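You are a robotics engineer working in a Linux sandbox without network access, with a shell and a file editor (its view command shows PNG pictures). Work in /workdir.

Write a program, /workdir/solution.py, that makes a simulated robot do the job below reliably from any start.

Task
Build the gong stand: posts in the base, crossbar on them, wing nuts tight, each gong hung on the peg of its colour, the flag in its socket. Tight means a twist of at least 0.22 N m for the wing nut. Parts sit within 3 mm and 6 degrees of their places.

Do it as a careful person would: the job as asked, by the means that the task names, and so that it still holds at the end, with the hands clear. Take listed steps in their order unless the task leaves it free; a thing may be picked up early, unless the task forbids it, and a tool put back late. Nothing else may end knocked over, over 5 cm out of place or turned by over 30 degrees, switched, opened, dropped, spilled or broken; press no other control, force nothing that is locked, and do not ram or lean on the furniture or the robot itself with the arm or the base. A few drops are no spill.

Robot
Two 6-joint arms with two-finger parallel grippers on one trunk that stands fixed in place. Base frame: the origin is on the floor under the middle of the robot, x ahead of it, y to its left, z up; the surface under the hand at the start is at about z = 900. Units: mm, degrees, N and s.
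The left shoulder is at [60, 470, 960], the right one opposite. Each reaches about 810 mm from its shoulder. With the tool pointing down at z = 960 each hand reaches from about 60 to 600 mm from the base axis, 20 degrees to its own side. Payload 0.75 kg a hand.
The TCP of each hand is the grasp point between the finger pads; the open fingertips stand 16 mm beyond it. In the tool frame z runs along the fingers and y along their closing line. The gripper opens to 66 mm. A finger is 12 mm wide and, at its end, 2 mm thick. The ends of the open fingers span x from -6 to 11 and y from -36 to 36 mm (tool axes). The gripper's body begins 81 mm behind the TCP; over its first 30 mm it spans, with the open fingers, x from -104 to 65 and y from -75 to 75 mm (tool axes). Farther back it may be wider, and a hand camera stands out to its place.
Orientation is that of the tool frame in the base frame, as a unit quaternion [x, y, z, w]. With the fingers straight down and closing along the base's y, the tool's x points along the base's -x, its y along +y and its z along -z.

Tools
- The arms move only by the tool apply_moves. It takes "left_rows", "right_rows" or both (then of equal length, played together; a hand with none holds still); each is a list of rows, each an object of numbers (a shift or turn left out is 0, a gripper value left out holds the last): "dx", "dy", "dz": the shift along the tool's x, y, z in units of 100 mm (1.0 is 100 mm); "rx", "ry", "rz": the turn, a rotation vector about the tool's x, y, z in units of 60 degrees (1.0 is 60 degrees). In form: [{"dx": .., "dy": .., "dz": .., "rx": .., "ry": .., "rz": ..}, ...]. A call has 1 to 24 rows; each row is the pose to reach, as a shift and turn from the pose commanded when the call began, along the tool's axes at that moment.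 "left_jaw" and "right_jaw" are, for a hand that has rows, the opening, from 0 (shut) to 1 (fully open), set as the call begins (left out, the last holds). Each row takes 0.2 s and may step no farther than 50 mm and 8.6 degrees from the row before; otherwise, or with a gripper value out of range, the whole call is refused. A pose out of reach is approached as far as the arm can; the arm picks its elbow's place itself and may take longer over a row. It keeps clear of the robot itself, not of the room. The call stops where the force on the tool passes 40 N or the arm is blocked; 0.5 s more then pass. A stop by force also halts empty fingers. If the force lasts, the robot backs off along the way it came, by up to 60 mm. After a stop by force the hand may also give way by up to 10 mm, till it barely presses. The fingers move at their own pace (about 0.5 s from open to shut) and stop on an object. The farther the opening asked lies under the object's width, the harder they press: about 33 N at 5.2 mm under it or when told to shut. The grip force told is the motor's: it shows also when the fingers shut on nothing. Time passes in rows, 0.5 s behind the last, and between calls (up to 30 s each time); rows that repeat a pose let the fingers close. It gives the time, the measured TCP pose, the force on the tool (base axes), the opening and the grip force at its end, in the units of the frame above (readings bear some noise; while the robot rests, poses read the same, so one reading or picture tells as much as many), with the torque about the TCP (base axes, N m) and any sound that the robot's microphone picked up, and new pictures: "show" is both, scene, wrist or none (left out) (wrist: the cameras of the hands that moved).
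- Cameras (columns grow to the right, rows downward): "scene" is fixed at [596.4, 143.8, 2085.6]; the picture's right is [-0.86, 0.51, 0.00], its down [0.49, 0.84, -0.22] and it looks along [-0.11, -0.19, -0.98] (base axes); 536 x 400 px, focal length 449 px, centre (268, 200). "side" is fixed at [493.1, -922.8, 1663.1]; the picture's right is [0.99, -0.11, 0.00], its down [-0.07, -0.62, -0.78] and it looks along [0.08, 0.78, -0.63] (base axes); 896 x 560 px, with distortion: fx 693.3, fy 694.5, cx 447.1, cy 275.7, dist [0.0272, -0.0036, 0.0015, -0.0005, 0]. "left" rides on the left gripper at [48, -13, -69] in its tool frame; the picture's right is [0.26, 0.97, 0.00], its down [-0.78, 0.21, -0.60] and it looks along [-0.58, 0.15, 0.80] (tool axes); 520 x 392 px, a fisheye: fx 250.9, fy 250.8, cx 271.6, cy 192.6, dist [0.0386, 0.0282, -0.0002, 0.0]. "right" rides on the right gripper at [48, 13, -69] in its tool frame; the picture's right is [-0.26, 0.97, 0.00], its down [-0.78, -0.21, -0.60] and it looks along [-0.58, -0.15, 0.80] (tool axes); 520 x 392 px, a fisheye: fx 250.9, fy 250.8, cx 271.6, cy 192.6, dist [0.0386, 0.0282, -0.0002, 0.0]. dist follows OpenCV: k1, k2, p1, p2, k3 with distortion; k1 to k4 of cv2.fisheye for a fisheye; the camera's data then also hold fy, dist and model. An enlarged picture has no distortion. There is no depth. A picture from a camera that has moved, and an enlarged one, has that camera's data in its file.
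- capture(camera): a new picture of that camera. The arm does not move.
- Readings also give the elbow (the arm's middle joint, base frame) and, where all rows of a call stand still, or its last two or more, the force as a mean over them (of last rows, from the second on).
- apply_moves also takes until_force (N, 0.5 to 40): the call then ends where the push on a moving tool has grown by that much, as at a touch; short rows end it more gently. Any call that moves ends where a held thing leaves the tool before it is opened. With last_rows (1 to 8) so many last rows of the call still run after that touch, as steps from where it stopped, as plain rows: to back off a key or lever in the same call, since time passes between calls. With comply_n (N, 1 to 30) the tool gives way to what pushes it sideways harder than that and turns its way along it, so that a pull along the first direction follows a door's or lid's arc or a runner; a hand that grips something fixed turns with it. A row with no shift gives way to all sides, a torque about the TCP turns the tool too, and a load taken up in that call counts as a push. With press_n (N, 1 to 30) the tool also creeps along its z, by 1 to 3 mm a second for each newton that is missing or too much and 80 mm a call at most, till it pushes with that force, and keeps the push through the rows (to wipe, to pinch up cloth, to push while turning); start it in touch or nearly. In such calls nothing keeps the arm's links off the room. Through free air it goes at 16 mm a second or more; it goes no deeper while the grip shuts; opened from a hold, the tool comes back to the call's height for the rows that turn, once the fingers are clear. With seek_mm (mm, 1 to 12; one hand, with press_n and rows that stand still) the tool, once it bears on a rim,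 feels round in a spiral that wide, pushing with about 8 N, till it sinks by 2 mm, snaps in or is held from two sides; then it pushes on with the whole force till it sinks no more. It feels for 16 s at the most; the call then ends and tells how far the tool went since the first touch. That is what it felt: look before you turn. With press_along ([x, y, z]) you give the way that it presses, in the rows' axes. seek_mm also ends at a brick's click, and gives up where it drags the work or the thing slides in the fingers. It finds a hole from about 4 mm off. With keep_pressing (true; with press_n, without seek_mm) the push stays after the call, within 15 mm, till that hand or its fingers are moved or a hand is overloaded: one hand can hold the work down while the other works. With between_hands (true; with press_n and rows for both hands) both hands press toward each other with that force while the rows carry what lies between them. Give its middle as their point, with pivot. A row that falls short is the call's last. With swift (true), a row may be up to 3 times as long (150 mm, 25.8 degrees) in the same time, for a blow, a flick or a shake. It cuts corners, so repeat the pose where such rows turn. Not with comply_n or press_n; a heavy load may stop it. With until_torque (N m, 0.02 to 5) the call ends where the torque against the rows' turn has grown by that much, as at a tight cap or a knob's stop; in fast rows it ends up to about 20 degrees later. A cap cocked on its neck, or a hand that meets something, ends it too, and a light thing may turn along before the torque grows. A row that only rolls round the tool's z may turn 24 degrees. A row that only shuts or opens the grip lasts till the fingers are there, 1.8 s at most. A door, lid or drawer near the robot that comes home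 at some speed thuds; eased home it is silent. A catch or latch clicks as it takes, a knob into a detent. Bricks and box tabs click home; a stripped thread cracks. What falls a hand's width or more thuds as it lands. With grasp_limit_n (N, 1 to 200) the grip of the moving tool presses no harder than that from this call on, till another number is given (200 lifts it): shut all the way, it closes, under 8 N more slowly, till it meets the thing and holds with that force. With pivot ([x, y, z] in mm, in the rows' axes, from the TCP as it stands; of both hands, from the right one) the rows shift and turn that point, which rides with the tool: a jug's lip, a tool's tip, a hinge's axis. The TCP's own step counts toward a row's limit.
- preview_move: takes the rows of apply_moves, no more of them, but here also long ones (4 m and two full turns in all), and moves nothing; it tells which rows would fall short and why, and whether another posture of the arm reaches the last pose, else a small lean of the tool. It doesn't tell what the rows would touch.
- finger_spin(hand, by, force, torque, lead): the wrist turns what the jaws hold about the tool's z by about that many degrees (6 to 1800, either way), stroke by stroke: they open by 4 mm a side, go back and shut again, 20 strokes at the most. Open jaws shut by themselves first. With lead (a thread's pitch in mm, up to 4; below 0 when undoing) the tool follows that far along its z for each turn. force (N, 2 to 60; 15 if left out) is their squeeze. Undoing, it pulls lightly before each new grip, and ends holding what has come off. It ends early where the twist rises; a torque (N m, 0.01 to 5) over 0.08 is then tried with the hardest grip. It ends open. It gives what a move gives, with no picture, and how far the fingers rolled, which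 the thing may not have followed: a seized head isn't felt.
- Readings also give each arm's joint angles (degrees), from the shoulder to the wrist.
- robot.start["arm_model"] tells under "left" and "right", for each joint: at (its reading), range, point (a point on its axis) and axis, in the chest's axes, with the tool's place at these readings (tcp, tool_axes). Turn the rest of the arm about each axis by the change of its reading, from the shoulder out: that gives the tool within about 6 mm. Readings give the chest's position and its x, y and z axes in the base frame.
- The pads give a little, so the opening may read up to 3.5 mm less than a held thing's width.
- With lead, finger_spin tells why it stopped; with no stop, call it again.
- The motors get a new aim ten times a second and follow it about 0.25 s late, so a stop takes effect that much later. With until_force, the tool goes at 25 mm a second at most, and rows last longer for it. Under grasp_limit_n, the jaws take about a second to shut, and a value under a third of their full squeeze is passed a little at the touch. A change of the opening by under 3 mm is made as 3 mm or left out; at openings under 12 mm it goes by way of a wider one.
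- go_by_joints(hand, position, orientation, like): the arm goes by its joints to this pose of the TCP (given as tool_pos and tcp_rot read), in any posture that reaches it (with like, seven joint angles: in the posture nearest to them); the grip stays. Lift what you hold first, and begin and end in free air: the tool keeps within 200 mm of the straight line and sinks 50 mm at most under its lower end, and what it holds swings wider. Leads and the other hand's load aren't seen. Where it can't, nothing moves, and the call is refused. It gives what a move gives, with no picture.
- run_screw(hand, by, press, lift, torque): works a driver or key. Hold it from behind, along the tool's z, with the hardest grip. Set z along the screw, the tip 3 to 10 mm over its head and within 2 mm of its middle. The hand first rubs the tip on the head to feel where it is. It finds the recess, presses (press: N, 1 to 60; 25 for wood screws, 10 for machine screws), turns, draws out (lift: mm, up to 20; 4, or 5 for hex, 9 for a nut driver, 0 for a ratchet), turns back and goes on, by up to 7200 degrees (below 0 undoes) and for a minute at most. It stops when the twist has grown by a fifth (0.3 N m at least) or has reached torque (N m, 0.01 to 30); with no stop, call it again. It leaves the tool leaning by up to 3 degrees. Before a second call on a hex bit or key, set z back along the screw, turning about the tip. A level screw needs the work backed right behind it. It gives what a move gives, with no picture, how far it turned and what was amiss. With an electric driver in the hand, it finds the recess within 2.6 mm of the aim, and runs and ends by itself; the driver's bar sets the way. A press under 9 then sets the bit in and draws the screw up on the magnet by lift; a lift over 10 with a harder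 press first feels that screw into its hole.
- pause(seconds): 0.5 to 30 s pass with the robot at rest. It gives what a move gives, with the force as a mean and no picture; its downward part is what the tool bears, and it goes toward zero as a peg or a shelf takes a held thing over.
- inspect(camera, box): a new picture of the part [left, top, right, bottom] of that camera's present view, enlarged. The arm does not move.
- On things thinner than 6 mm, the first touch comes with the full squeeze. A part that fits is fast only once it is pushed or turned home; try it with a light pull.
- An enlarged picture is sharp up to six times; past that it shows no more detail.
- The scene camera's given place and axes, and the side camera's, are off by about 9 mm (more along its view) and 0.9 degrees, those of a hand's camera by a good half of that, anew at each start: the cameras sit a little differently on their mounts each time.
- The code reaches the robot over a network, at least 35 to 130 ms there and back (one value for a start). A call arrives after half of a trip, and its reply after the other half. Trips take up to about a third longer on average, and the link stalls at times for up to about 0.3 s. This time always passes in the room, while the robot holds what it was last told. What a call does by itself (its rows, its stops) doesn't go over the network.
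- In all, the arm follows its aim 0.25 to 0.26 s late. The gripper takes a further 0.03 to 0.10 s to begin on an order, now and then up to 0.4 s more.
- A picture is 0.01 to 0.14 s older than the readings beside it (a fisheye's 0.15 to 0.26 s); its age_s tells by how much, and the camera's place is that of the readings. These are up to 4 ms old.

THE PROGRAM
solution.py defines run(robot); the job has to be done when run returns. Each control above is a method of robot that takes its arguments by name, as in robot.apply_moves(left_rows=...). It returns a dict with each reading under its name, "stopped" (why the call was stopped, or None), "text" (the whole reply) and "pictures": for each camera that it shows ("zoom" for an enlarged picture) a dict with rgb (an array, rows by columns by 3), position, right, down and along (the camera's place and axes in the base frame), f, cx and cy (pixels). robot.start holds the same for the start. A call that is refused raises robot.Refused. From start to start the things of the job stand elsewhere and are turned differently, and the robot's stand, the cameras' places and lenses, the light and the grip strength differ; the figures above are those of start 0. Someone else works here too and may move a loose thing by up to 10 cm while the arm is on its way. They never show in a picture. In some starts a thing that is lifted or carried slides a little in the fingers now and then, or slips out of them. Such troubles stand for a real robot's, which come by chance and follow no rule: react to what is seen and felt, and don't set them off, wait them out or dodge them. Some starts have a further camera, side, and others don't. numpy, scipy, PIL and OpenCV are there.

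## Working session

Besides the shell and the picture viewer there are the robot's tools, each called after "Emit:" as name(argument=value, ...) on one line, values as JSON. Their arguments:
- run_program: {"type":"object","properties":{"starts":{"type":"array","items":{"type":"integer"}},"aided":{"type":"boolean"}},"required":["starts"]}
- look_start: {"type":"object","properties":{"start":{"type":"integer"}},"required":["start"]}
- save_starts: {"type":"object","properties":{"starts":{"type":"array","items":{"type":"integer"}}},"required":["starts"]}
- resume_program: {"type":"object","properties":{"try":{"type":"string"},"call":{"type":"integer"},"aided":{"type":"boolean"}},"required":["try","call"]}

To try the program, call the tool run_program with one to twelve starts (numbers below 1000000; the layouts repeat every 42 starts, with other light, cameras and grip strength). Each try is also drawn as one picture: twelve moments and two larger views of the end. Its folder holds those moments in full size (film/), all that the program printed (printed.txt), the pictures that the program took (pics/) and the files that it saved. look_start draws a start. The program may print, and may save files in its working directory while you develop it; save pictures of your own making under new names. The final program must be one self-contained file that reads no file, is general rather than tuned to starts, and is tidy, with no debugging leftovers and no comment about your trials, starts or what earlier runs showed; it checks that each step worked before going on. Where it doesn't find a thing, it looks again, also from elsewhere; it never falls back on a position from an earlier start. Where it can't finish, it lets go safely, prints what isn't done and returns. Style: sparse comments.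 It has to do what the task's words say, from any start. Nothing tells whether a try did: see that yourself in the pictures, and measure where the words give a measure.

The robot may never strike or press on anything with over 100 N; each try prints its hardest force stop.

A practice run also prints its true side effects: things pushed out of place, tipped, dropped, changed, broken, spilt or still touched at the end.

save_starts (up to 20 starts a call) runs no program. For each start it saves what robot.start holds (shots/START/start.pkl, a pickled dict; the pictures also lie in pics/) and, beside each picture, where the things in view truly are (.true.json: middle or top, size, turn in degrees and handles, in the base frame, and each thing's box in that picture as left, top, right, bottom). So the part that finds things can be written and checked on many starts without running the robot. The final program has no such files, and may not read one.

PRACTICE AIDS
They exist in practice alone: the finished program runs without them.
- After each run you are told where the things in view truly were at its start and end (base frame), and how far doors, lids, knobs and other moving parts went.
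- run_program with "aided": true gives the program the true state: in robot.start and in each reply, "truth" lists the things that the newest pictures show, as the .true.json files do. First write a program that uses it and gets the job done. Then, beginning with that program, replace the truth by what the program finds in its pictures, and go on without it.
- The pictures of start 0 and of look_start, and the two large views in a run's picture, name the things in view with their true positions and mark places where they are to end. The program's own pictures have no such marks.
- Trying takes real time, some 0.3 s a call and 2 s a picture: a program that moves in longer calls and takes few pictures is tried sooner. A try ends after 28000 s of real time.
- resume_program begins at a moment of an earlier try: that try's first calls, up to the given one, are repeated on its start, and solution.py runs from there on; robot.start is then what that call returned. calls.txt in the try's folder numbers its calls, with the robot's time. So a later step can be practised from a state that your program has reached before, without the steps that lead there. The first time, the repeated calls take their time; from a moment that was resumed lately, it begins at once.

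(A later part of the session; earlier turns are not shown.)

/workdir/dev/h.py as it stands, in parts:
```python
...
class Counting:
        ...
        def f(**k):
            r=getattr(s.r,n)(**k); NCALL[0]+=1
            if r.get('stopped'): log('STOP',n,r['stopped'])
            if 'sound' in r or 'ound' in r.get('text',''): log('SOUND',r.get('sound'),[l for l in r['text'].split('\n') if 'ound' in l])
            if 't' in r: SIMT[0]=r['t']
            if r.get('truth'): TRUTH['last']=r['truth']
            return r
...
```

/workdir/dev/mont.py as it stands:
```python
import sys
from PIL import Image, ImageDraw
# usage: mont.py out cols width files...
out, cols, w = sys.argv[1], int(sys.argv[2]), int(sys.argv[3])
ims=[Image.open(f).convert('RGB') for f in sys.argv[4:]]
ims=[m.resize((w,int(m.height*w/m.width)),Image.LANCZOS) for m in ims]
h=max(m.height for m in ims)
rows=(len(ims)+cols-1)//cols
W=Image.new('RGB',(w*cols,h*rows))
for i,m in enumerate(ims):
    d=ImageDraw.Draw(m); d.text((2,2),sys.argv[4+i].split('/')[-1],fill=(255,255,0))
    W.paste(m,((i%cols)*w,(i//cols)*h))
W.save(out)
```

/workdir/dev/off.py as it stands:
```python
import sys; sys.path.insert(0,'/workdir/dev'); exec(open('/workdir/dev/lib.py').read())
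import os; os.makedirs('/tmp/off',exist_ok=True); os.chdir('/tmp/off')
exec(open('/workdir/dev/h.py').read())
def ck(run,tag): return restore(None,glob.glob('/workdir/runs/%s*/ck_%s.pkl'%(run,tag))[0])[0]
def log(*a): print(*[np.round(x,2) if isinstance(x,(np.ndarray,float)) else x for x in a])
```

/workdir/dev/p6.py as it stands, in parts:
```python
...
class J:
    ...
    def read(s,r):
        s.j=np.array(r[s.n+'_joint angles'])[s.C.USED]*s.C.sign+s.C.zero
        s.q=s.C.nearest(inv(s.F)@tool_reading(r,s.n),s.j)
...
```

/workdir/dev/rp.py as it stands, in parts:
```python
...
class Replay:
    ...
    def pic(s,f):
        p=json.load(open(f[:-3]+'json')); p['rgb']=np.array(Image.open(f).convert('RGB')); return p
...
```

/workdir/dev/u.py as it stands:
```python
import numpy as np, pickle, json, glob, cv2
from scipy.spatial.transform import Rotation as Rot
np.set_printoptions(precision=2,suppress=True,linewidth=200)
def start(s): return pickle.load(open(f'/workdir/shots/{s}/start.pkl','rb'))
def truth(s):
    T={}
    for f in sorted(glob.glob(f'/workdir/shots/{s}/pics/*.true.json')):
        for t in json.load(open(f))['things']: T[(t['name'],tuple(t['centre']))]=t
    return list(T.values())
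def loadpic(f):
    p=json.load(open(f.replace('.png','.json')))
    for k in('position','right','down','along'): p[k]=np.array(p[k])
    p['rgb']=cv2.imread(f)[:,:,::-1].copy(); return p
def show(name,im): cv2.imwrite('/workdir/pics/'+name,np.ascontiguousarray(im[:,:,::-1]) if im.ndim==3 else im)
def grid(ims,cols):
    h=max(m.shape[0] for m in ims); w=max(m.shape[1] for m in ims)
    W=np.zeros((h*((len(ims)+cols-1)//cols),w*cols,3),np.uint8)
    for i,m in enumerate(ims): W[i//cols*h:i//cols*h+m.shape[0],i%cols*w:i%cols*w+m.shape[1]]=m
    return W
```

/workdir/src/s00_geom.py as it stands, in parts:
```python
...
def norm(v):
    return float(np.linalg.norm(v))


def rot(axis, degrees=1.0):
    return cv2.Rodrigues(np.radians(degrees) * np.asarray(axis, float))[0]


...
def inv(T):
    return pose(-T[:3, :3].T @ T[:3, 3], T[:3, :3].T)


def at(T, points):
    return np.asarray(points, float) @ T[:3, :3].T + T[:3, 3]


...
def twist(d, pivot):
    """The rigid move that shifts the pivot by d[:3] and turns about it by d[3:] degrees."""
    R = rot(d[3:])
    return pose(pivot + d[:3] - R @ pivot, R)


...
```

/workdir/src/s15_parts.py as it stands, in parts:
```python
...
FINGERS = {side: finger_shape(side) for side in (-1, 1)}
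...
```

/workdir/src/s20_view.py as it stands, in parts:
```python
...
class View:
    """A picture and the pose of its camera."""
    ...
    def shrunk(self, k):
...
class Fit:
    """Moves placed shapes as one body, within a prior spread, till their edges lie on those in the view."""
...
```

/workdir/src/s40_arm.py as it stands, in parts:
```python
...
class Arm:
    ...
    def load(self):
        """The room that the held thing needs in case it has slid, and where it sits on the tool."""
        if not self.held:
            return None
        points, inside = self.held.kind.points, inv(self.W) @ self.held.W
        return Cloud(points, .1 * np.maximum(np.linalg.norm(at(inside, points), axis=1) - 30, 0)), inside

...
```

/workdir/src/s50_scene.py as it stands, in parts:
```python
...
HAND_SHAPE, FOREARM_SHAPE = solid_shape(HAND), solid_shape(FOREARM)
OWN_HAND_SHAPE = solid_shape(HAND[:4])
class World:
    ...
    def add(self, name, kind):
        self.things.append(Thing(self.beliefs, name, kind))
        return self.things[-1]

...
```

View /workdir/pics/m.png

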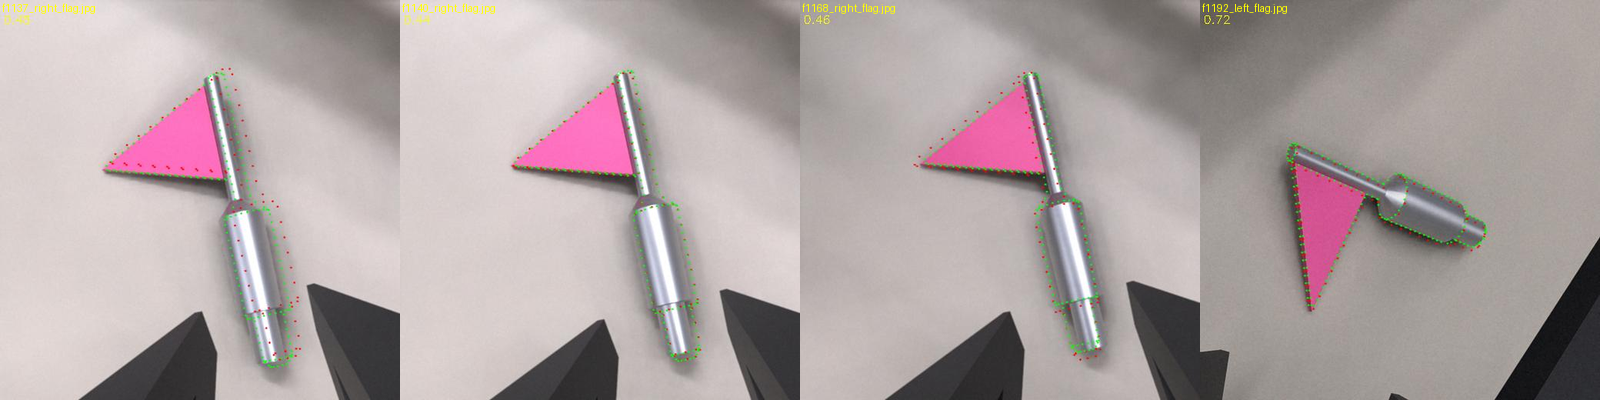

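```bash
cd /workdir/runs/031_start21; awk -F'[][ ]' '$2>=1232' log.txt | grep -v "  fit" | sed 's/array//g' | cut -c1-190 | head -20; awk -F'[][ ]' '$2>=216 && $2<=290' log.txt | sed 's/array//g' | cut -c1-150; awk -F'[][ ]' '$2>=418 && $2<=520' log.txt | grep -v "  fit" | sed 's/array//g' | cut -c1-150 | head -30
```

```text
[1232 1872/2957] plan 3.6s flag ('right', 0.0, ([ 0. , -0.9,  0.5]), ([-0., 12., 20.])) ('right', 3.5, ([ 0. , -0.9,  0.5]), ([-0., 12., 20.]))
[1238 1885/2971] put_down 14.1s  None
[1238 1885/2974] plan 2.7s flag ('right', 20.7, ([-0. , -0.9,  0.5]), ([ 0., 10., 19.])) ('left', 3.3, ([ 0. ,  0.9, -0.5]), ([  0., -12.,  34.]))
[1247 1898/2984] closed right flag 10.5 12
[1249 1900/2991] plan 3.6s flag ('right', 0.0, ([ 0. , -0.9,  0.5]), ([ 0., 11., 19.])) ('right', 3.4, ([ 0. , -0.9,  0.5]), ([ 0., 11., 19.]))
[1256 1912/3004] put_down 13.3s  None
[1256 1912/3008] plan 3.1s flag ('right', 20.8, ([-0. , -0.9,  0.5]), ([ 0., 10., 19.])) ('left', 3.3, ([ 0. ,  0.9, -0.5]), ([  0., -12.,  34.]))
[1259 1918/3012] TROUBLE Lost the flag is not where it was thought to be reach_for<pick<bring<fetch<set_flag<attempt<attempt 
[216 378/727]   fit right crossbar q 0.55 sup 175 [-0.2  0.2  0.1 -0.2  0.4  0.2] sd [2.3 2.5 1.3 2.2 2.4 4.2]
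[216 378/727] pass_to 73.8s right  crossbar None [ 371.   37. 1016.]
[216 378/727] plan 0.0s crossbar ('right', 0.0, ([0., 1., 0.]), ([ 51., -10.,   7.])) ('right', 2.9, ([0., 1., 0.]), ([ 51., -10.,   7.]))
[220 391/753]   fit right crossbar q 0.57 sup 182 [ 0.  -0.1  0.  -0.1 -0.3 -0.1] sd [2.2 2.4 1.  1.2 1.4 3.9]
[221 395/760] seat watch  [-0.   0.5 57.  -0.7  0.6 59.9] [-1.9 -3.7 -3.6] doubt 3.3
[222 395/762]   fit scene crossbar q 0.59 sup 79 [0.5 0.5 0.4 0.1 0.7 0.1] sd [2.4 1.4 1.7 1.1 1.3 1.2]
[223 395/764]   fit left post q 0.74 sup 81 [-2.1  2.3 -0.5 -0.  -0.5  0.1] sd [2.9 2.1 1.6 1.3 1.6 1.5]
[223 395/764]   fit left crossbar q 0.65 sup 122 [ 0.1 -0.3 -0.3  0.1 -0.5 -0.3] sd [1.5 1.3 1.7 1.1 1.2 1.1]
[224 395/766]   fit right crossbar q 0.61 sup 62 [-0.1  0.1 -0.1  0.5 -0.1  0.4] sd [1.1 1.  1.  1.  1.1 1. ]
[225 395/768]   fit scene crossbar q 0.56 sup 92 [ 0.1 -0.7 -0.3 -0.2  0.3 -0.2] sd [1.2 1.  1.4 1.  1.1 1. ]
[227 399/772] seat hover (32, 1.5) [-0.6  0.7 29.7 -0.   0.7 30.3] [ 0.6  2.8 -2.9] doubt 1.2
[228 399/773]   fit scene crossbar q 0.65 sup 83 [ 0.4  0.1 -0.1 -0.2  0.7  0.1] sd [1.1 1.  1.3 1.  1.1 1. ]
[229 399/775]   fit left post q 0.81 sup 76 [ 0.   0.8  0.7 -0.2 -0.2  0.1] sd [1.2 1.3 1.2 1.1 1.1 1.4]
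[229 399/775]   fit left crossbar q 0.70 sup 157 [ 0.3  0.1 -0.4 -0.   0.  -0. ] sd [1.1 1.2 1.1 1.  1.1 1. ]
[230 399/777]   fit right post q 0.45 sup 14 [ 0.   0.7 -1.5 -0.1 -0.3  0. ] sd [1.3 1.5 1.6 1.2 1.1 1.3]
[230 399/778]   fit right crossbar q 0.66 sup 111 [-0.7  1.3  0.2  0.1  0.1  0.4] sd [1.  1.  1.  1.  1.1 1. ]
[230 399/778]   fit right post q 0.66 sup 13 [ 4.8  2.4  0.4  1.8 -3.   0.1] sd [3.1 3.2 3.2 3.1 3.  3.1]
[231 399/779]   fit scene post q 0.80 sup 13 [ -3.5 -12.4   0.5  -0.1   1.7   0.7] sd [5.4 6.9 4.3 5.  3.4 5.7]
[231 399/780]   fit scene crossbar q 0.30 sup 54 [ 6.5 -7.5  0.5 -0.6  0.1  0.2] sd [2.9 4.5 4.1 1.7 1.7 1.7]
[231 399/780]   fit scene crossbar q 0.64 sup 92 [ 7.2  5.4 -3.1 -3.6  0.4  0.3] sd [4.  5.3 5.  3.3 3.3 3.3]
[233 404/786] seat hover (32, 1.5) [-1.   1.  32.9 -1.1  1.  32.9] [ 1.1  2.9 -3. ] doubt 1.9
[236 410/799] seat watch  [-1.   0.3 34.2 -1.1  0.3 33.6] [ 1.1  2.  -3.1] doubt 1.9
[237 410/800]   fit scene crossbar q 0.62 sup 79 [-1.4  0.2  9.4  3.4  1.6  0.7] sd [ 2.1  1.3 13.   4.5  4.4  1.1]
[238 410/803]   fit left post q 0.73 sup 66 [ 0.1  0.2  0.9  0.1 -0.4  0.2] sd [1.4 1.5 1.3 1.1 1.1 1.3]
[238 410/803]   fit left crossbar q 0.72 sup 67 [-0.1  0.1  1.6  0.2 -0.5 -0.4] sd [1.3 1.4 4.3 2.5 2.9 1.1]
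[239 410/806]   fit right post q 0.44 sup 15 [-0.3 -1.7  0.5 -0.   1.3 -0.1] sd [3.9 3.6 4.6 3.2 1.9 2.8]
[239 410/806]   fit right crossbar q 0.66 sup 117 [-4.5 -1.1  1.9 -0.7  1.7 -0.4] sd [3.9 3.3 4.1 2.  2.1 1.9]
[239 410/806]   fit right post q 0.44 sup 13 [ 3.2  2.1 -0.1 -0.9  0.2  0. ] sd [3.1 3.6 4.9 4.1 3.2 3.7]
[240 410/808]   fit scene crossbar q 0.62 sup 91 [ 0.  -0.5 -0.7 -0.1 -0.1  0.1] sd [1.1 1.  2.5 1.2 1.3 1. ]
[241 410/810]   fit right post q 0.68 sup 16 [ 2.4  3.3  2.9 -2.1 -0.7 -0.1] sd [1.3 2.2 3.8 2.9 1.5 2.4]
[251 421/831] seat hover (28.5,) [-0.1  0.6 30.1 -0.3  0.6 29.7] [ 0.  -1.1 -4.3] doubt 1.0
[253 422/836]   fit scene crossbar q 0.65 sup 83 [ 0.5  0.1 -0.9 -0.4  1.1  0.1] sd [3.5 1.2 2.1 1.2 1.4 1.6]
[254 422/838]   fit left post q 0.78 sup 56 [-1.3 -0.2  0.1 -0.4 -0.7  0.1] sd [1.8 1.4 1.1 1.1 1.2 1.3]
[254 422/838]   fit left crossbar q 0.70 sup 90 [-0.  -0.9 -0.   0.  -0.5 -0. ] sd [1.2 1.1 1.9 1.2 1.4 1. ]
[255 422/840]   fit right post q 0.45 sup 19 [ 0.9 -0.2 -1.5 -0.7  1.2 -0. ] sd [1.9 1.9 1.2 2.5 1.4 2.4]
[255 422/841]   fit right crossbar q 0.66 sup 113 [-0.1 -0.   0.  -0.3  1.5 -0.6] sd [1.3 1.6 1.1 1.1 1.3 1.1]
[255 422/841]   fit right post q 0.45 sup 19 [ 1.6 -1.6 -1.9 -0.   1.4 -0.2] sd [3.4 3.3 3.1 3.7 3.2 3.7]
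[256 422/844]   fit scene crossbar q 0.60 sup 88 [ 0.5 -0.2 -0.9  0.   0.5 -0.1] sd [1.1 1.  1.6 1.1 1.2 1. ]
[257 422/846]   fit right post q 0.36 sup 14 [ 1.1 -0.1 -0.6 -0.2  0.6  0.1] sd [1.8 1.8 1.2 2.4 1.4 2.4]
[257 422/846]   fit right post q 0.44 sup 17 [ 1.6 -1.2 -1.2 -0.6  1.5 -0. ] sd [3.4 3.3 3.1 4.6 4.1 4.6]
[257 422/846]   fit right post q 0.45 sup 18 [ 3.6 -5.  -2.3  0.6  1.9 -0.2] sd [6.2 6.2 6.  8.3 8.1 8.3]
[258 422/848] TROUBLE Lost the post is not where it was thought to be look<touched<enter<lay_bar<attempt<attempt 
[258 422/848] STEP 2 the crossbar on the posts
[263 434/875]   fit scene base q 0.84 sup 165 [-0.5  0.6  1.1  0.  -0.3 -0. ] sd [1.2 1.2 1.2 1.  1.  1. ]
[266 443/899]   fit left post q 0.28 sup 22 [-1.4  2.6 -3.8  1.   0.1 -1.3] sd [1.8 1.9 2.1 2.4 1.3 2.4]
[266 443/899]   fit left post q 0.77 sup 67 [-0.8  8.7 -4.5  1.9  2.2  0.7] sd [3.4 3.4 3.5 4.6 4.1 4.5]
[266 443/899] second_look 23.8s  post True [471. -89. 979.]
[266 443/899] is_at 25.6s  post base  True [471. -89. 979.] [478.  51. 917.]
[266 443/899] refind 50.3s  post None [471. -89. 979.]
[266 443/899] plan 0.0s crossbar ('right', 0.0, ([ 0.,  1., -0.]), ([53., -8.,  6.])) ('right', 2.6, ([ 0.,  1., -0.]), ([53., -8.,  6.]))
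[270 455/925]   fit right crossbar q 0.57 sup 184 [ 1.7 -2.1 -0.5 -0.2  0.4 -0.9] sd [2.2 2.6 1.1 1.2 1.3 3.8]
[271 459/935] seat watch  [ 1.  -1.1 63.7  0.2 -1.1 63.4] [ 0.6  1.8 -4.1] doubt 3.9
[272 459/936]   fit scene crossbar q 0.60 sup 80 [-2.6  1.8  0.5  0.1  0.7  0.8] sd [2.2 1.3 1.5 1.1 1.2 1.2]
[273 459/938]   fit left post q 0.76 sup 84 [-1.   1.4 -0.2 -0.1 -0.1  0.1] sd [1.6 1.5 1.5 1.1 1.1 1.3]
[273 459/938]   fit left crossbar q 0.62 sup 75 [-0.1 -0.6  0.2  0.6 -0.8 -0.2] sd [1.2 1.2 1.4 1.1 1.2 1. ]
[274 459/940]   fit right crossbar q 0.62 sup 65 [-0.4  0.2  0.1  0.3  0.5 -0.2] sd [1.1 1.  1.  1.  1.2 1.1]
[275 459/941]   fit scene crossbar q 0.58 sup 93 [-0.3 -0.3 -0.7 -0.1  0.4 -0.3] sd [1.1 1.  1.4 1.  1.1 1. ]
[276 459/943]   fit left post q 0.68 sup 23 [-0.5  2.2  0.1  0.6 -1.  -0.5] sd [5.4 5.1 4.7 2.1 3.1 2.3]
[276 459/943]   fit left crossbar q 0.62 sup 268 [-1.2  0.7  0.8 -0.  -0.4 -0. ] sd [1.2 1.1 1.1 1.  1.1 1. ]
[277 463/947] seat hover (32, 1.5) [-1.3  0.6 34.9 -0.3  0.5 33.6] [ 0.5  0.  -2.1] doubt 3.1
[278 463/948]   fit scene crossbar q 0.64 sup 81 [ 0.5 -0.1 -0.3 -0.3  0.7  0.1] sd [1.1 1.  1.2 1.  1.1 1. ]
[279 463/950]   fit left post q 0.76 sup 85 [-0.4  0.7  0.6 -0.2 -0.3  0. ] sd [1.2 1.1 1.1 1.  1.1 1.2]
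[279 463/950]   fit left crossbar q 0.63 sup 138 [ 0.2 -0.  -0.3  0.2 -0.5  0.2] sd [1.1 1.1 1.1 1.  1.1 1. ]
[280 463/952]   fit right post q 0.41 sup 12 [-0.2 -0.6 -2.  -0.1  0.1 -0.1] sd [2.  3.5 4.6 2.  1.4 1.7]
[280 463/952]   fit right crossbar q 0.66 sup 111 [-0.9  1.5  0.2 -0.1  0.8  0.1] sd [1.  1.  1.  1.  1.1 1. ]
[280 463/952]   fit right post q 0.40 sup 12 [ 0.8 -1.3 -2.1 -0.6  1.2 -0.1] sd [3.5 4.5 5.4 3.4 3.2 3.3]
[281 463/954]   fit scene crossbar q 0.58 sup 91 [-0.1 -0.2 -0.6 -0.1  0.4 -0.2] sd [1.  1.  1.3 1.  1.1 1. ]
[282 463/956]   fit left crossbar q 0.64 sup 234 [-0.3  0.9 -0.4  0.2 -0.2  0.1] sd [1.1 1.1 1.  1.  1.1 1. ]
[283 463/958]   fit right post q 0.64 sup 17 [ 0.9 -2.  -2.5  0.1 -0.2 -0.2] sd [2.  3.5 4.6 2.  1.4 1.7]
[286 466/963] seat hover (32, 1.5) [-0.7  1.  31.9 -0.8  1.  32.6] [ 0.1 -0.4 -1.4] doubt 2.8
[289 474/979] seat watch  [-0.8  0.7 28.8 -0.7  0.7 30.8] [-0.1 -0.1 -1.4] doubt 2.8
[290 474/980]   fit scene crossbar q 0.65 sup 83 [ 0.   0.  -0.2 -0.3  0.6  0.2] sd [1.  1.  1.2 1.  1.1 1. ]
[418 623/1321] seat touched  [ 3.5  0.2 25. ] [-1.7  0.9  7.7] doubt 0.3
[427 633/1338] seat hover (28.5,) [-0.1  0.5 27.5] [-0.3 -2.  -1.3] doubt 0.4
[431 637/1350] seat touched  [ 0.7 -0.6 18.6] [-0.8 -2.3 -1.6] doubt 0.4
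[435 640/1358] seat touched  [ 0.8 -0.5 -0.2] [ 0.7 -0.3  0.5] doubt 0.4
[440 645/1368] seat release  [ 0.2 -0.  -0.7] [ 1.9  3.3 -1.1] doubt 0.5
[440 645/1368] CHECKPOINT 2 call 440 rss 393
[440 645/1368] STEP 2 the crossbar on the posts
[458 666/1402] find scene crossbar True [359.  53. 926.] [ 0.1 -1.   0. ] 6s
[460 677/1408] second_look 6.4s  crossbar True [359.  53. 926.]
[464 685/1421] second_look 12.9s  crossbar True [358.  53. 926.]
[464 685/1421] locate 35.7s  crossbar  None [358.  53. 926.]
[464 685/1421] refind 53.6s  crossbar None [358.  53. 926.]
[464 685/1421] plan 0.1s crossbar ('left', 7.1, ([0., 1., 0.]), ([ 24., -10.,   7.])) ('left', 5.9, ([0., 1., 0.]), ([ 24., -10.,   7.]))
[479 708/1447] closed left crossbar 13.6 14
[481 710/1451] plan 0.0s crossbar ('left', 0.0, ([ 0.,  1., -0.]), ([24., -9.,  7.])) ('left', 2.9, ([ 0.,  1., -0.]), ([24., -9.,  7.]))
[485 726/1474] seat watch  [ 0.4  0.4 59.4 -0.2  0.4 59.4] [ 0.  -0.5 -1.5] doubt 3.5
[491 729/1486] seat hover (32, 1.5) [-0.2  0.7 32.9 -0.2  0.7 31.4] [-0.1  1.5 -2.3] doubt 3.2
[497 732/1497] seat hover (32, 1.5) [-0.5  0.7 30.2  0.5  0.6 29. ] [ 0.5  0.8 -2.6] doubt 3.1
[499 739/1508] seat watch  [-0.8 -0.  29.8 -0.1 -0.1 28.4] [ 0.  -0.2 -2.4] doubt 3.1
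[508 744/1524] seat hover (28.5,) [ 0.2 -0.  28.4 -0.2 -0.  29.4] [-2.2  2.4 -2.6] doubt 3.1
[514 746/1537] seat touched  [ 0.1 -0.4 25.4  0.9 -0.3 21. ] [ 1.4 -0.9 -0.1] doubt 3.4
[516 750/1542] seat hover (32, 1.5) [ 0.5  0.2 31.8  1.4  0.1 31.7] [ 1.4 -3.1 -2.5] doubt 3.4
[517 752/1546] seat watch  [ 0.2  0.7 31.9  1.1  0.7 31.2] [ 1.7 -2.6 -4. ] doubt 3.4
```

```bash
cd /workdir/runs/031_start21; python3 ../../dev/mont.py /workdir/pics/m.png 4 400 f0230_right_post.jpg f0231_scene_post.jpg f0255_right_post.jpg f0266_left_post.jpg f0229_left_post.jpg f0228_scene_crossbar.jpg f0280_right_post.jpg f0283_right_post.jpg && echo ok; grep -v "  fit" log.txt | awk '/STEP 0/{f=1} /STEP 2/{f=0} f' | sed 's/array//g' | cut -c1-150 | tail -22;  awk -F'[][ ]' '$2>=517 && $2<=560' log.txt | grep -v "  fit" | sed 's/array//g' | cut -c1-150 | head -12
```

```text
ok
[96 219/392] pass_to 75.1s left  post None [374.  -9. 981.]
[96 219/393] plan 1.1s post ('left', 0.0, ([-0. , -0.7, -0.7]), ([ -0.,   9., 106.])) ('left', 2.6, ([-0. , -0.7, -0.7]), ([ -0.,   9., 106.]))
[99 229/415] seat watch  [ 2.8  0.9 50.6] [-1.7  1.7 -1. ] doubt 1.5
[103 232/423] seat hover (32, 1.5) [ 0.5  0.9 31.2] [ 0.4 -0.9  0.5] doubt 0.4
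[111 238/441] seat hover (28.5,) [ 0.2  0.1 29.1] [-1.3  1.3 -1.5] doubt 0.4
[114 240/448] seat touched  [-0.1  0.2 20.2] [ 0.  -0.9 -0.1] doubt 0.3
[118 243/458] seat touched  [ 0.1  0.  -0.3] [ 0.  -1.  -0.1] doubt 0.4
[123 248/471] seat release  [ 0.3 -0.4  0.1] [ 1.9 -1.8  0.5] doubt 0.4
[123 248/471] CHECKPOINT 1 call 123 rss 393
[123 248/471] STEP 1 a post in the base
[123 248/472] plan 1.4s post ('right', 2.7, ([-0.7,  0. , -0.7]), ([10.,  0., 68.])) ('right', 2.6, ([-0.7,  0. , -0.7]), ([10.,  0., 68.]))
[135 269/502] closed right post 15.0 16
[137 271/508] plan 1.5s post ('right', 0.0, ([-0.7, -0. , -0.7]), ([ 9.,  0., 67.])) ('right', 2.5, ([-0.7, -0. , -0.7]), ([ 9.,  0., 67.]))
[141 283/532] seat watch  [-1.4 -0.2 49.3] [-2.2 -0.2 -1.2] doubt 1.4
[144 285/538] seat hover (32, 1.5) [-0.1  0.5 34.3] [0.4 0.5 0.4] doubt 0.7
[155 294/557] seat hover (28.5,) [-0.  -0.6 27.8] [-1.1 -0.8 -1.2] doubt 0.6
[158 296/564] seat touched  [ 0.7  0.6 24.4] [-1.2 -2.1  5.8] doubt 0.5
[167 305/582] seat hover (28.5,) [ 0.9  0.7 29.2] [ 0.4  1.1 -0.4] doubt 0.6
[171 309/592] seat touched  [-0.6  0.2 16.6] [ 0.4  0.1 -2.7] doubt 0.5
[175 312/601] seat touched  [-0.3  0.3 -0.6] [-0.5 -2.2  0.6] doubt 0.4
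[180 317/614] seat release  [-0.5  0.1 -0.8] [ 1.8  1.  -0.4] doubt 0.5
[180 317/614] CHECKPOINT 2 call 180 rss 393
[517 752/1546] seat watch  [ 0.2  0.7 31.9  1.1  0.7 31.2] [ 1.7 -2.6 -4. ] doubt 3.4
[526 758/1561] seat hover (28.5,) [ 0.1 -0.  27.7 -0.1 -0.  27.5] [ 0.8 -1.7 -4.7] doubt 3.4
[533 762/1577] seat touched  [-0.4 -1.9 25.  -0.5 -1.8 19.8] [ 1.7 -3.  -0.6] doubt 3.7
[543 774/1594] seat hover (28.5,) [-0.  -0.1 28.   0.4 -0.2 27.3] [ 0.   1.2 -2.9] doubt 3.7
[550 778/1613] seat touched  [-0.2 -2.  25.2 -0.2 -1.9 22.9] [ 0.4 -3.1 -1.4] doubt 3.9
[553 783/1619] seat hover (32, 1.5) [-0.3 -0.5 32.5 -0.8 -0.5 33.6] [-1.   1.9 -3.5] doubt 3.9
[554 788/1628] seat watch  [ 0.4 -0.1 34.  -0.1 -0.1 35.5] [-1.   1.  -3.1] doubt 3.9
```

View /workdir/pics/m.png

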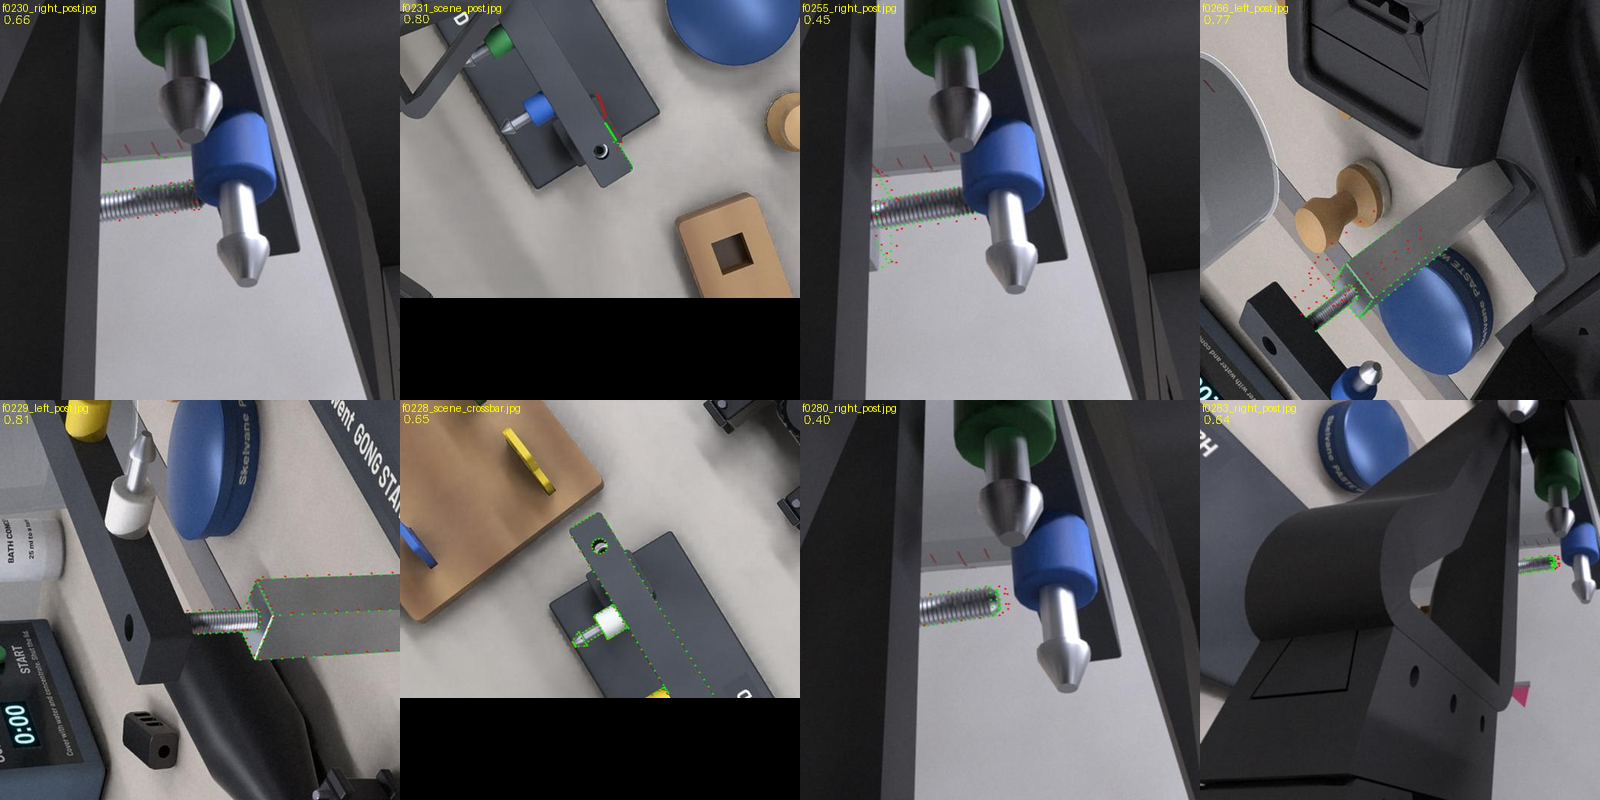

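```bash
cd /workdir/runs; for d in 029* 030* 031*; do echo -n "$d "; grep -v "  fit" $d/log.txt | awk '/STEP 2 /{f=1} /STEP [^2]/{f=0} f' | grep "seat touched\|seat watch\|TROUBLE" | sed 's/.*seat touched.*doubt /t/; s/.*seat watch.*doubt /w/; s/.*TROUBLE.*/X/' | tr '\n' ' '; echo; done
```

```text
029_start12 
029_start15 X w2.3 w1.4 t0.4 t0.3 
029_start16 w2.9 t0.5 t0.4 
029_start17 
029_start18 
029_start19 w2.6 t0.6 t0.3 
029_start8 w2.6 t0.4 t0.6 
029_start9 
030_start12 X w2.5 t0.5 t0.6 
030_start15 w3.0 t0.3 t0.4 
030_start16 X w3.0 w2.7 t0.8 t1.0 t0.5 
030_start17 w3.0 t0.5 t0.3 
030_start18 w2.6 t1.0 t0.2 
030_start20 w2.7 t1.6 t1.1 
030_start8 w2.5 t0.4 t0.6 
030_start9 w2.9 w1.4 t0.4 t1.4 t1.3 
031_start21 w3.3 w1.9 X w3.9 w2.8 t2.3 w2.3 t2.1 t1.9 w1.9 t1.7 t1.5 t1.6 X w3.5 w3.1 t3.4 w3.4 t3.7 t3.9 w3.9 t2.0 t0.3 
031_start22 w2.4 t0.4 t0.5 t0.5 w0.5 t0.5 t0.3 
031_start23 w2.8 t0.4 t0.3 
031_start24 w2.5 w1.5 t1.2 t0.3 
031_start25 w3.0 t0.9 t0.9 t0.2 
031_start26 
031_start27 w2.4 w1.4 t1.2 t0.3 
031_start28 w3.5 t0.4 t0.4 
```

```bash
cd /workdir/dev; cat rp.py; cat lib.py; ls ../runs/031_start21/pics | head -5; ls ../runs/031_start21/pics | wc -l
```

```text
# replays the pictures of a run's beginning (survey + calibration) offline
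exec(open('/workdir/dev/off.py').read())
import json
from PIL import Image
class Replay:
    Refused=KeyError
    def __init__(s,run):
        s.d=glob.glob('/workdir/runs/'+run)[0]; s.start=start(int(s.d.split('start')[1]))
        calls=[l.split() for l in open(s.d+'/calls.txt')]; pc=[int(c[0]) for c in calls if c[3] in('capture','inspect')]
        fs=sorted([f for f in glob.glob(s.d+'/pics/*.png') if not f.split('/')[-1].startswith('000')],key=lambda f:int(f.split('/')[-1].split('_')[0]))
        s.pics=list(zip(pc,fs)); s.moves=np.loadtxt(s.d+'/moves.txt'); s.k=0
    def pic(s,f):
        p=json.load(open(f[:-3]+'json')); p['rgb']=np.array(Image.open(f).convert('RGB')); return p
    def reply(s,w,call):
        r=dict(s.start); r.pop('pictures')
        for a in w.arms:
            m=s.moves[(s.moves[:,0]<call)&(s.moves[:,1]==a.side)][-1]; q=m[8:14]; T=a.stand@a.chain.tool(q)
            r[a.name+'_tool_pos']=T[:3,3]; r[a.name+'_tcp_rot']=Rotation.from_matrix(T[:3,:3]).as_quat(); r[a.name+'_width']=m[-1]
            r[a.name+'_joint angles']=np.insert((q-a.chain.zero)*a.chain.sign,2,0)
        return r
    def goto(s,w,call):
        r=s.reply(w,call)
        for a in w.arms: a.take_readings(r)
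        NCALL[0]=call
def prepared(run):
    """world after the survey of the big things, from cached pickle"""
    R=Replay(run); f='/tmp/off/ck_pre_%s.pkl'%run
    if os.path.exists(f): w=restore(None,f)[0]
    else:
        w=World(R); w.robot=None
        top=sorted(glob.glob(R.d+'/top*.pkl'))[0]; n=int(top[-8:-4]); R.goto(w,n)
        zs=[R.pic(f) for c,f in R.pics if n<c<n+8 and 'zoom' in f]
        def picture(camera,points=None,margin=0):
            vs=[View(p,w.cameras['scene'].W) for p in zs]
            return max(vs,key=lambda v:v.inside(v.pixels(points)).mean()*1e5+v.focal[0]*1e-3)
        w.picture=picture; g=globals(); g['top_view']=lambda *a:View(pickle.load(open(top,'rb')))
        sv=Survey(w); w.rim=sv.outline()
        for t in (w.base,w.gong_holder,w.post_holder): assert sv.find(t)
        fill_holders(w,sv); assert sv.find(w.bar); w.clutter=sv.clutter(); del w.picture
        checkpoint(w,'pre_'+run)
    return R,w
def shots_of(R,name): return [(c,R.pic(f)) for c,f in R.pics if f.endswith(name+'.png')][:6]
RUNS=['027_start%d'%s for s in (3,4,5,6,7,10,11)]+['028_start%d'%s for s in (0,1,2,3,5,6,13,14)]
if __name__=='__main__':
    World.note=lambda *a:None
    ims=[]
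    for run in RUNS:
        R,w=prepared(run)
        for n in ('left','right'):
            ims.append(np.max([p['rgb'] for c,p in shots_of(R,n)],0))
    show('m.png',cv2.resize(grid(ims,6),None,fx=.5,fy=.5,interpolation=cv2.INTER_AREA))
import glob as _g, os as _os
for _f in sorted(_g.glob('/workdir/src/s*.py')):
    exec(compile(open(_f).read(),_f,'exec'))
from u import start, truth, loadpic, show, grid, pickle, json, glob
def draw(view,placed,others=(),k=2,col=(0,255,0),im=None,crop=None):
    im=cv2.resize(view.rgb,None,fx=k,fy=k,interpolation=cv2.INTER_CUBIC) if im is None else im
    o=Outline(view,placed,others,np.zeros(3))
    for p,n,s in zip(o.uv,o.normal,o.sign):
        c=(p+.5)*k-.5; t=n[::-1]*(1,-1)*1.5
        cv2.line(im,tuple(int(x*16) for x in c-t),tuple(int(x*16) for x in c+t),col,1,cv2.LINE_AA,4)
        if s and crop=='sign': cv2.line(im,tuple(int(x*16) for x in c),tuple(int(x*16) for x in c+n*s*4),(255,0,0),1,cv2.LINE_AA,4)
    return im
def rays(v,uv):
    d=(np.asarray(uv,float)-v.centre)/v.focal
    if v.dist is None: p=np.concatenate([d,np.ones_like(d[...,:1])],-1)
    else:
        b=np.linalg.norm(d,axis=-1,keepdims=True); t=b.copy()
        for _ in range(12): t=b/(1+sum(k*t**(2*i+2) for i,k in enumerate(v.dist)))
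        p=np.concatenate([d/b*np.sin(t),np.cos(t)],-1)
    return unit(p)@v.T[:3,:3].T
def tool_of(d,h): return pose(d[h+'_tool_pos'],Rotation.from_quat(d[h+'_tcp_rot']).as_matrix())
000_left.json
000_left.png
000_right.json
000_right.png
000_scene.json
980
```

```bash
cd /workdir/dev; cat > t13.py <<'E'
# replays saved fits at several resolutions; with decoys (model displaced by 25 mm) for the chance level
exec(open('/workdir/dev/rp.py').read().split("def prepared")[0])
class Rb: start=start(0)
W0=World(Rb); SH={i:t.kind.shape for i,t in enumerate(W0.things)}; SH.update({'f1':FINGERS[1],'f-1':FINGERS[-1],'h':HAND_SHAPE,'a':FOREARM_SHAPE,'o':OWN_HAND_SHAPE})
def fits(run):
    R=Replay(run); pics=dict(R.pics); f=open(R.d+'/fits.pkl','rb')
    while 1:
        try: r=pickle.load(f)
        except EOFError: return
        if r['call'] in pics: yield r,lambda r=r:View(R.pic(pics[r['call']]),r['T'])
if __name__=='__main__':
  rows=[]; rng=np.random.default_rng(1)
  for run in sys.argv[1:]:
    seen=set()
    for r,get in fits(run):
        key=(r['call'],r['name'])
        if key in seen or r['dist'] is not None or r['name']=='fingers': continue
        seen.add(key)
        sc=r['focal'][0]/at(inv(r['T']),r['pivot'])[2]
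        if sc<4.5 or rng.random()>(1 if r['q']<.55 else .2): continue
        v=get()
        if int(v.rgb.sum())!=r['sum']: continue
        placed=[(SH[a],b) for a,b in r['placed']]; others=[(SH[a],b) for a,b in r['others']]
        k=int(sc/2.25); f=Fit(v.shrunk(k),placed,r['cov'],r['pivot'],others)
        sh=v.T[:3,:3]@(14*rot(Z,rng.uniform(0,360))@X); dec=[(s,twist(np.r_[sh,25*v.T[:3,2]],r['pivot'])@T) for s,T in placed]
        d1,d2=(Fit(u,dec,r['cov'],r['pivot']+sh,others) for u in (v,v.shrunk(k)))
        rows.append((r['name'],r['q'],f.quality,d1.quality,d2.quality,norm((f.d-r['d'])[:3])))
        if r['q']<.5: print(run,r['call'],r['camera'],r['name'],'sc %.1f q %.2f/%d -> %.2f/%d  decoy %.2f %.2f  dd %.1f'%(sc,r['q'],r['sup'],f.quality,f.support,d1.quality,d2.quality,rows[-1][-1]))
  for n in sorted({r[0].split('_')[-1] for r in rows}):
    a=np.array([r[1:] for r in rows if r[0].endswith(n)]); print(n,len(a),'q',np.percentile(a[:,0],(10,50)),np.percentile(a[:,1],(10,50)),'decoy',np.percentile(a[:,2],(50,95)),np.percentile(a[:,3],(50,95)),'dd',np.percentile(a[:,4],(50,90)))
E
export OMP_NUM_THREADS=1 OPENBLAS_NUM_THREADS=1; timeout 550 python3 t13.py 031_start21 030_start8 030_start20 2>&1 | tail -60
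```

```text
031_start21 230 right post sc 6.0 q 0.45/14 -> 0.58/12  decoy 0.01 0.00  dd 2.1
031_start21 239 right post sc 5.9 q 0.44/15 -> 0.69/20  decoy 0.15 0.12  dd 0.4
031_start21 255 right post sc 5.8 q 0.45/19 -> 0.40/17  decoy 0.19 0.10  dd 0.6
031_start21 280 right post sc 6.1 q 0.41/12 -> 0.64/16  decoy 0.19 0.11  dd 2.0
031_start21 306 right post sc 5.8 q 0.49/19 -> 0.71/20  decoy 0.10 0.09  dd 1.8
031_start21 314 right post sc 6.0 q 0.42/12 -> 0.66/18  decoy 0.14 0.11  dd 2.0
031_start21 342 right post sc 5.9 q 0.37/9 -> 0.70/16  decoy 0.35 0.20  dd 1.1
031_start21 364 right post sc 5.7 q 0.48/27 -> 0.65/35  decoy 0.17 0.16  dd 0.4
031_start21 608 left red_gong sc 5.1 q 0.10/12 -> 0.10/12  decoy 0.07 0.04  dd 2.1
031_start21 699 left white_gong sc 5.1 q 0.07/6 -> 0.08/5  decoy 0.13 0.14  dd 0.6
031_start21 792 right blue_gong sc 6.0 q 0.22/16 -> 0.21/14  decoy 0.11 0.05  dd 0.8
031_start21 821 right blue_gong sc 5.7 q 0.01/0 -> 0.01/0  decoy 0.02 0.01  dd 0.5
031_start21 922 right crossbar sc 5.4 q 0.49/135 -> 0.52/118  decoy 0.17 0.17  dd 0.4
031_start21 994 right crossbar sc 5.1 q 0.45/83 -> 0.48/65  decoy 0.21 0.24  dd 0.6
031_start21 999 right crossbar sc 5.2 q 0.46/76 -> 0.45/55  decoy 0.19 0.20  dd 0.4
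031_start21 1011 right crossbar sc 5.3 q 0.43/65 -> 0.47/49  decoy 0.19 0.25  dd 0.4
031_start21 1050 right flag sc 5.0 q 0.15/20 -> 0.05/4  decoy 0.22 0.08  dd 26.5
031_start21 1137 right flag sc 4.9 q 0.46/78 -> 0.66/104  decoy 0.13 0.16  dd 0.2
031_start21 1140 right flag sc 4.9 q 0.44/74 -> 0.62/96  decoy 0.10 0.12  dd 0.3
031_start21 1168 right flag sc 4.9 q 0.46/77 -> 0.56/87  decoy 0.05 0.07  dd 2.0
031_start21 1218 right flag sc 4.9 q 0.47/79 -> 0.63/99  decoy 0.27 0.33  dd 0.4
031_start21 1221 right flag sc 4.9 q 0.47/79 -> 0.62/95  decoy 0.08 0.12  dd 2.4
031_start21 1223 right flag sc 4.8 q 0.49/81 -> 0.67/103  decoy 0.08 0.11  dd 1.6
031_start21 1241 right flag sc 4.9 q 0.47/78 -> 0.57/89  decoy 0.05 0.06  dd 0.2
031_start21 1243 right flag sc 4.8 q 0.50/82 -> 0.61/94  decoy 0.06 0.07  dd 0.2
031_start21 1256 right flag sc 4.9 q 0.45/76 -> 0.61/95  decoy 0.17 0.17  dd 0.3
031_start21 1259 right flag sc 4.9 q 0.47/78 -> 0.61/94  decoy 0.11 0.12  dd 3.2
030_start8 264 right crossbar sc 5.7 q 0.47/19 -> 0.46/18  decoy 0.17 0.17  dd 0.1
030_start20 441 left wing_nut sc 6.7 q 0.35/26 -> 0.43/23  decoy 0.19 0.22  dd 0.9
030_start20 448 left wing_nut sc 4.8 q 0.39/30 -> 0.60/44  decoy 0.12 0.14  dd 0.2
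base 11 q [0.53 0.66] [0.49 0.75] decoy [0.13 0.18] [0.1  0.15] dd [0.16 1.03]
crossbar 57 q [0.51 0.62] [0.52 0.64] decoy [0.13 0.23] [0.13 0.24] dd [0.29 1.11]
flag 17 q [0.45 0.47] [0.57 0.63] decoy [0.08 0.23] [0.08 0.2 ] dd [0.31 2.72]
gong 45 q [0.63 0.8 ] [0.67 0.81] decoy [0.12 0.19] [0.12 0.17] dd [0.24 0.76]
nut 19 q [0.61 0.71] [0.62 0.66] decoy [0.19 0.24] [0.21 0.27] dd [0.46 0.93]
post 35 q [0.44 0.68] [0.6  0.69] decoy [0.14 0.32] [0.11 0.21] dd [0.63 1.99]
```

```bash
cd /workdir/dev; cat kinsim.py; cat c3.py; grep -v "  fit" ../runs/031_start28/log.txt | sed -n 1,10p | cut -c1-420
```

```text
# kinematic stand-in for the robot: tests planning and routing only
exec(open('/workdir/dev/off.py').read())
import numpy as np
EXPECT={}; STROKES=collections.Counter(); ROWS=[0]; NR=np.random.default_rng(1)
def _send(self,aims,jaw=None,**how):
    ROWS[0]+=len(aims)+2.5
    if jaw is not None: self.width=max(jaw,EXPECT.pop('w',0)) if jaw==0 else jaw
    self.aim=aims[-1]; self.joints.read=self.aim+(NR.normal(size=6)*.05 if jaw is None else 0); self.joints.nudge(0); self.wrench=np.zeros(6)
Arm.send=_send
Arm.lag=lambda s,q,w:np.zeros(6)
Arm.go_by_joints=lambda s,q:s.send([q])
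_obs=World.observe; World.note=lambda *a:None
World.look=lambda s,c,things,*a,**k:[True]*len(things)
World.picture=lambda *a,**k:None
World.observe=lambda *a,**k:True
_co=close_on
def close_on(arm,thing,grip): EXPECT['w']=grip.width-.7; _co(arm,thing,grip)
_to=take_over
def take_over(arm,thing):
    _to(arm,thing); P=arm.W@pose((4.5,0,10)); d=NR.normal(size=6)*(.6,0,.6,.5,1.2,.5)
    thing.T=inv(arm.W)@P@twist(d,0*Z)@inv(P)@thing.W
def turn_fork(arm,fork,span):
    arm.play(arm.path_through([fork(a) for a in np.linspace(0,span,30)[1:]]),touching=True)
    STROKES[arm.name]+=1
    if STROKES[arm.name]%3==0:
        n=min(arm.world.nuts,key=lambda n:norm(n.centre-arm.W[:3,3])); n.T[2,3]=126.5; return span-40,True
    return span,False
pull_tight=lambda arm,c:(10,.5)
_rel=Seat.release
def release(s,*a):
    s.thing.T=inv(s.arm.W)@shifted(s.goal(),-Z*3.2*('gong' in s.thing.name)); _rel(s,*a)
Seat.probe=lambda s:None
Seat.doubts=lambda s:[(0,X)]
Seat.release=release
def world_of(s):
    class Rb: start=start(s)
    w=World(Rb); T=truth(s); w.robot=None
    from_truth(w,T); w.pegs=dict(zip(COLOURS,PEGS))
    for t in w.things: t.fade(0); t.loosen(6*[.01])
    v=w.whole['scene']
    for t in 2*[w.base,w.bar,w.gong_holder,w.post_holder]:
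        t.loosen((.5,.5,.1,.1,.1,.5)); _obs(w,v,'scene',t,least=.35)
    v.T=w.cameras['scene'].W
    World.picture=lambda *a,**k:v
    global top_view
    def tv(world,camera):
        (x0,x1),(y0,y1)=AREA; x,y=np.meshgrid(np.arange(x0,x1),np.arange(y1,y0,-1)); uv=v.pixels(np.dstack([x,y,np.full(x.shape,900.)])); eye=v.T[:3,3]
        return View(dict(rgb=np.clip(v.sample(uv),1,255)*v.inside(uv,0)[...,None],f=eye[2]-900,position=eye,cx=eye[0]-x0+.5,cy=y1-eye[1]+.5,right=X,down=-Y,along=-Z))
    top_view=tv; sv=Survey(w); w.rim=sv.outline()
    own=[t for t in w.things]
    w.clutter=[b for b in sv.clutter() if b[0][0,3]>w.base.centre[0]+30 and min(t.kind.cloud.gaps(t.W,[b])[0] for t in own)>8]
    World.picture=lambda *a,**k:None
    clear_view(w)
    return w
LINES=[]
def log(*a): LINES.append(' '.join(str(np.round(x,2)) if isinstance(x,(np.ndarray,float)) else str(x) for x in a))
def job(w,tag,k0=0):
    if not hasattr(w,'first') or w.first is None: w.first=None; w.rim=np.r_[w.rim,[(1,0,-w.base.centre[0]-35)]]
    b0=w.base.W.copy(); out=[]; t0=time.time(); ROWS[0]=0; STROKES.clear()
    global TRIES; TRIES=3; ORDER.clear(); LINES.clear(); failed=False
    try: build(w,stages_of(w))
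    except Exception as e: failed=True; checkpoint(w,'%s_fail'%tag); LINES.append('TROUBLE '+repr(e))
    for l in LINES:
        if l.startswith('STEP'): out.append(l.split()[1])
        for key,c in (('pass_to','h'),('put_down','r'),('draw_near','d'),('RAKE','k')):
            if l.startswith(key): out[-1]+=c
        if l.startswith('TROUBLE'): out[-1]+='['+l[16:230 if 'BUG' in l else 70]+']'
    if failed: out.append('FAIL')
    print(tag,' '.join(o for o in out if not o.isdigit()),'| cpu %.0f move %.0f base %.0f %.0f'%(time.time()-t0,ROWS[0]*.2,norm((w.base.W-b0)[:3,3]),angle(w.base.W[:3,0],b0[:3,0])),flush=True)
if __name__=='__main__':
    for s in sys.argv[1:]:
        job(ck(s,'0') if '_' in s else world_of(int(s)),s)
exec(open('c2.py').read().split("if __name__")[0])
def plot(w):
    v=w.whole['scene']; (x0,x1),(y0,y1)=AREA; x,y=np.meshgrid(np.arange(x0,x1),np.arange(y1,y0,-1)); im=v.sample(v.pixels(np.dstack([x,y,np.full(x.shape,900.)]))).astype(np.uint8).copy()
    def bx(b,c):
        T,h=b; p=at(T,box_points(*zip(-h,h)))[:,:2]; cv2.polylines(im,[cv2.convexHull(np.c_[p[:,0]-x0,y1-p[:,1]].astype(np.int32))],True,c,1)
    for b in w.clutter: bx(b,(255,0,0) if b[1][2]>40 else (255,255,0))
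    for t in w.things:
        for b in t.boxes: bx(b,(0,255,0))
    return np.rot90(im)
if __name__=='__main__':
    show('m.png',grid([plot(restore(None,'/tmp/off/ck_%s.pkl'%t)[0] if not t.startswith('0') else ck(*t.split(':'))) for t in sys.argv[1:]],1))
[23 18/54] find scene base True [389. -44. 917.] [0. 0. 1.] 4s
[24 18/58] find scene gong holder True [356. 262. 908.] [ 0. -0.  1.] 4s
[25 18/63] find scene post holder True [ 423. -291.  912.] [ 0. -0.  1.] 5s
[27 18/71] find scene crossbar True [277. -61. 914.] [ 0. -0.  1.] 7s
[47 84/168] calibrate 96.3s left  True
[71 165/286] calibrate 94.3s right  True
[76 184/309] find scene wing nut True [ 272. -257.  908.] [-0.  1. -0.] 6s
[77 184/325] find scene wing nut True [ 478. -410.  909.] [-0.  1.  0.] 15s
[77 184/325] ('base', [390.0, -42.0]) ('crossbar', [274.0, -67.0]) ('flag', [428.0, -360.0]) ('gong holder', [355.0, 258.0]) ('post holder', [423.0, -295.0]) ('post', [419.0, -245.0]) ('post', [423.0, -295.0]) ('wing nut', [272.0, -256.0]) ('wing nut', [478.0, -410.0]) ('white gong', [323.0, 279.0]) ('yellow gong', [353.0, 189.0]) ('orange gong', [419.0, 284.0]) ('red gong', [356.0, 327.0]) ('green gong', [386.0, 236
[77 184/325] CHECKPOINT 0 call 77 rss 389
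```

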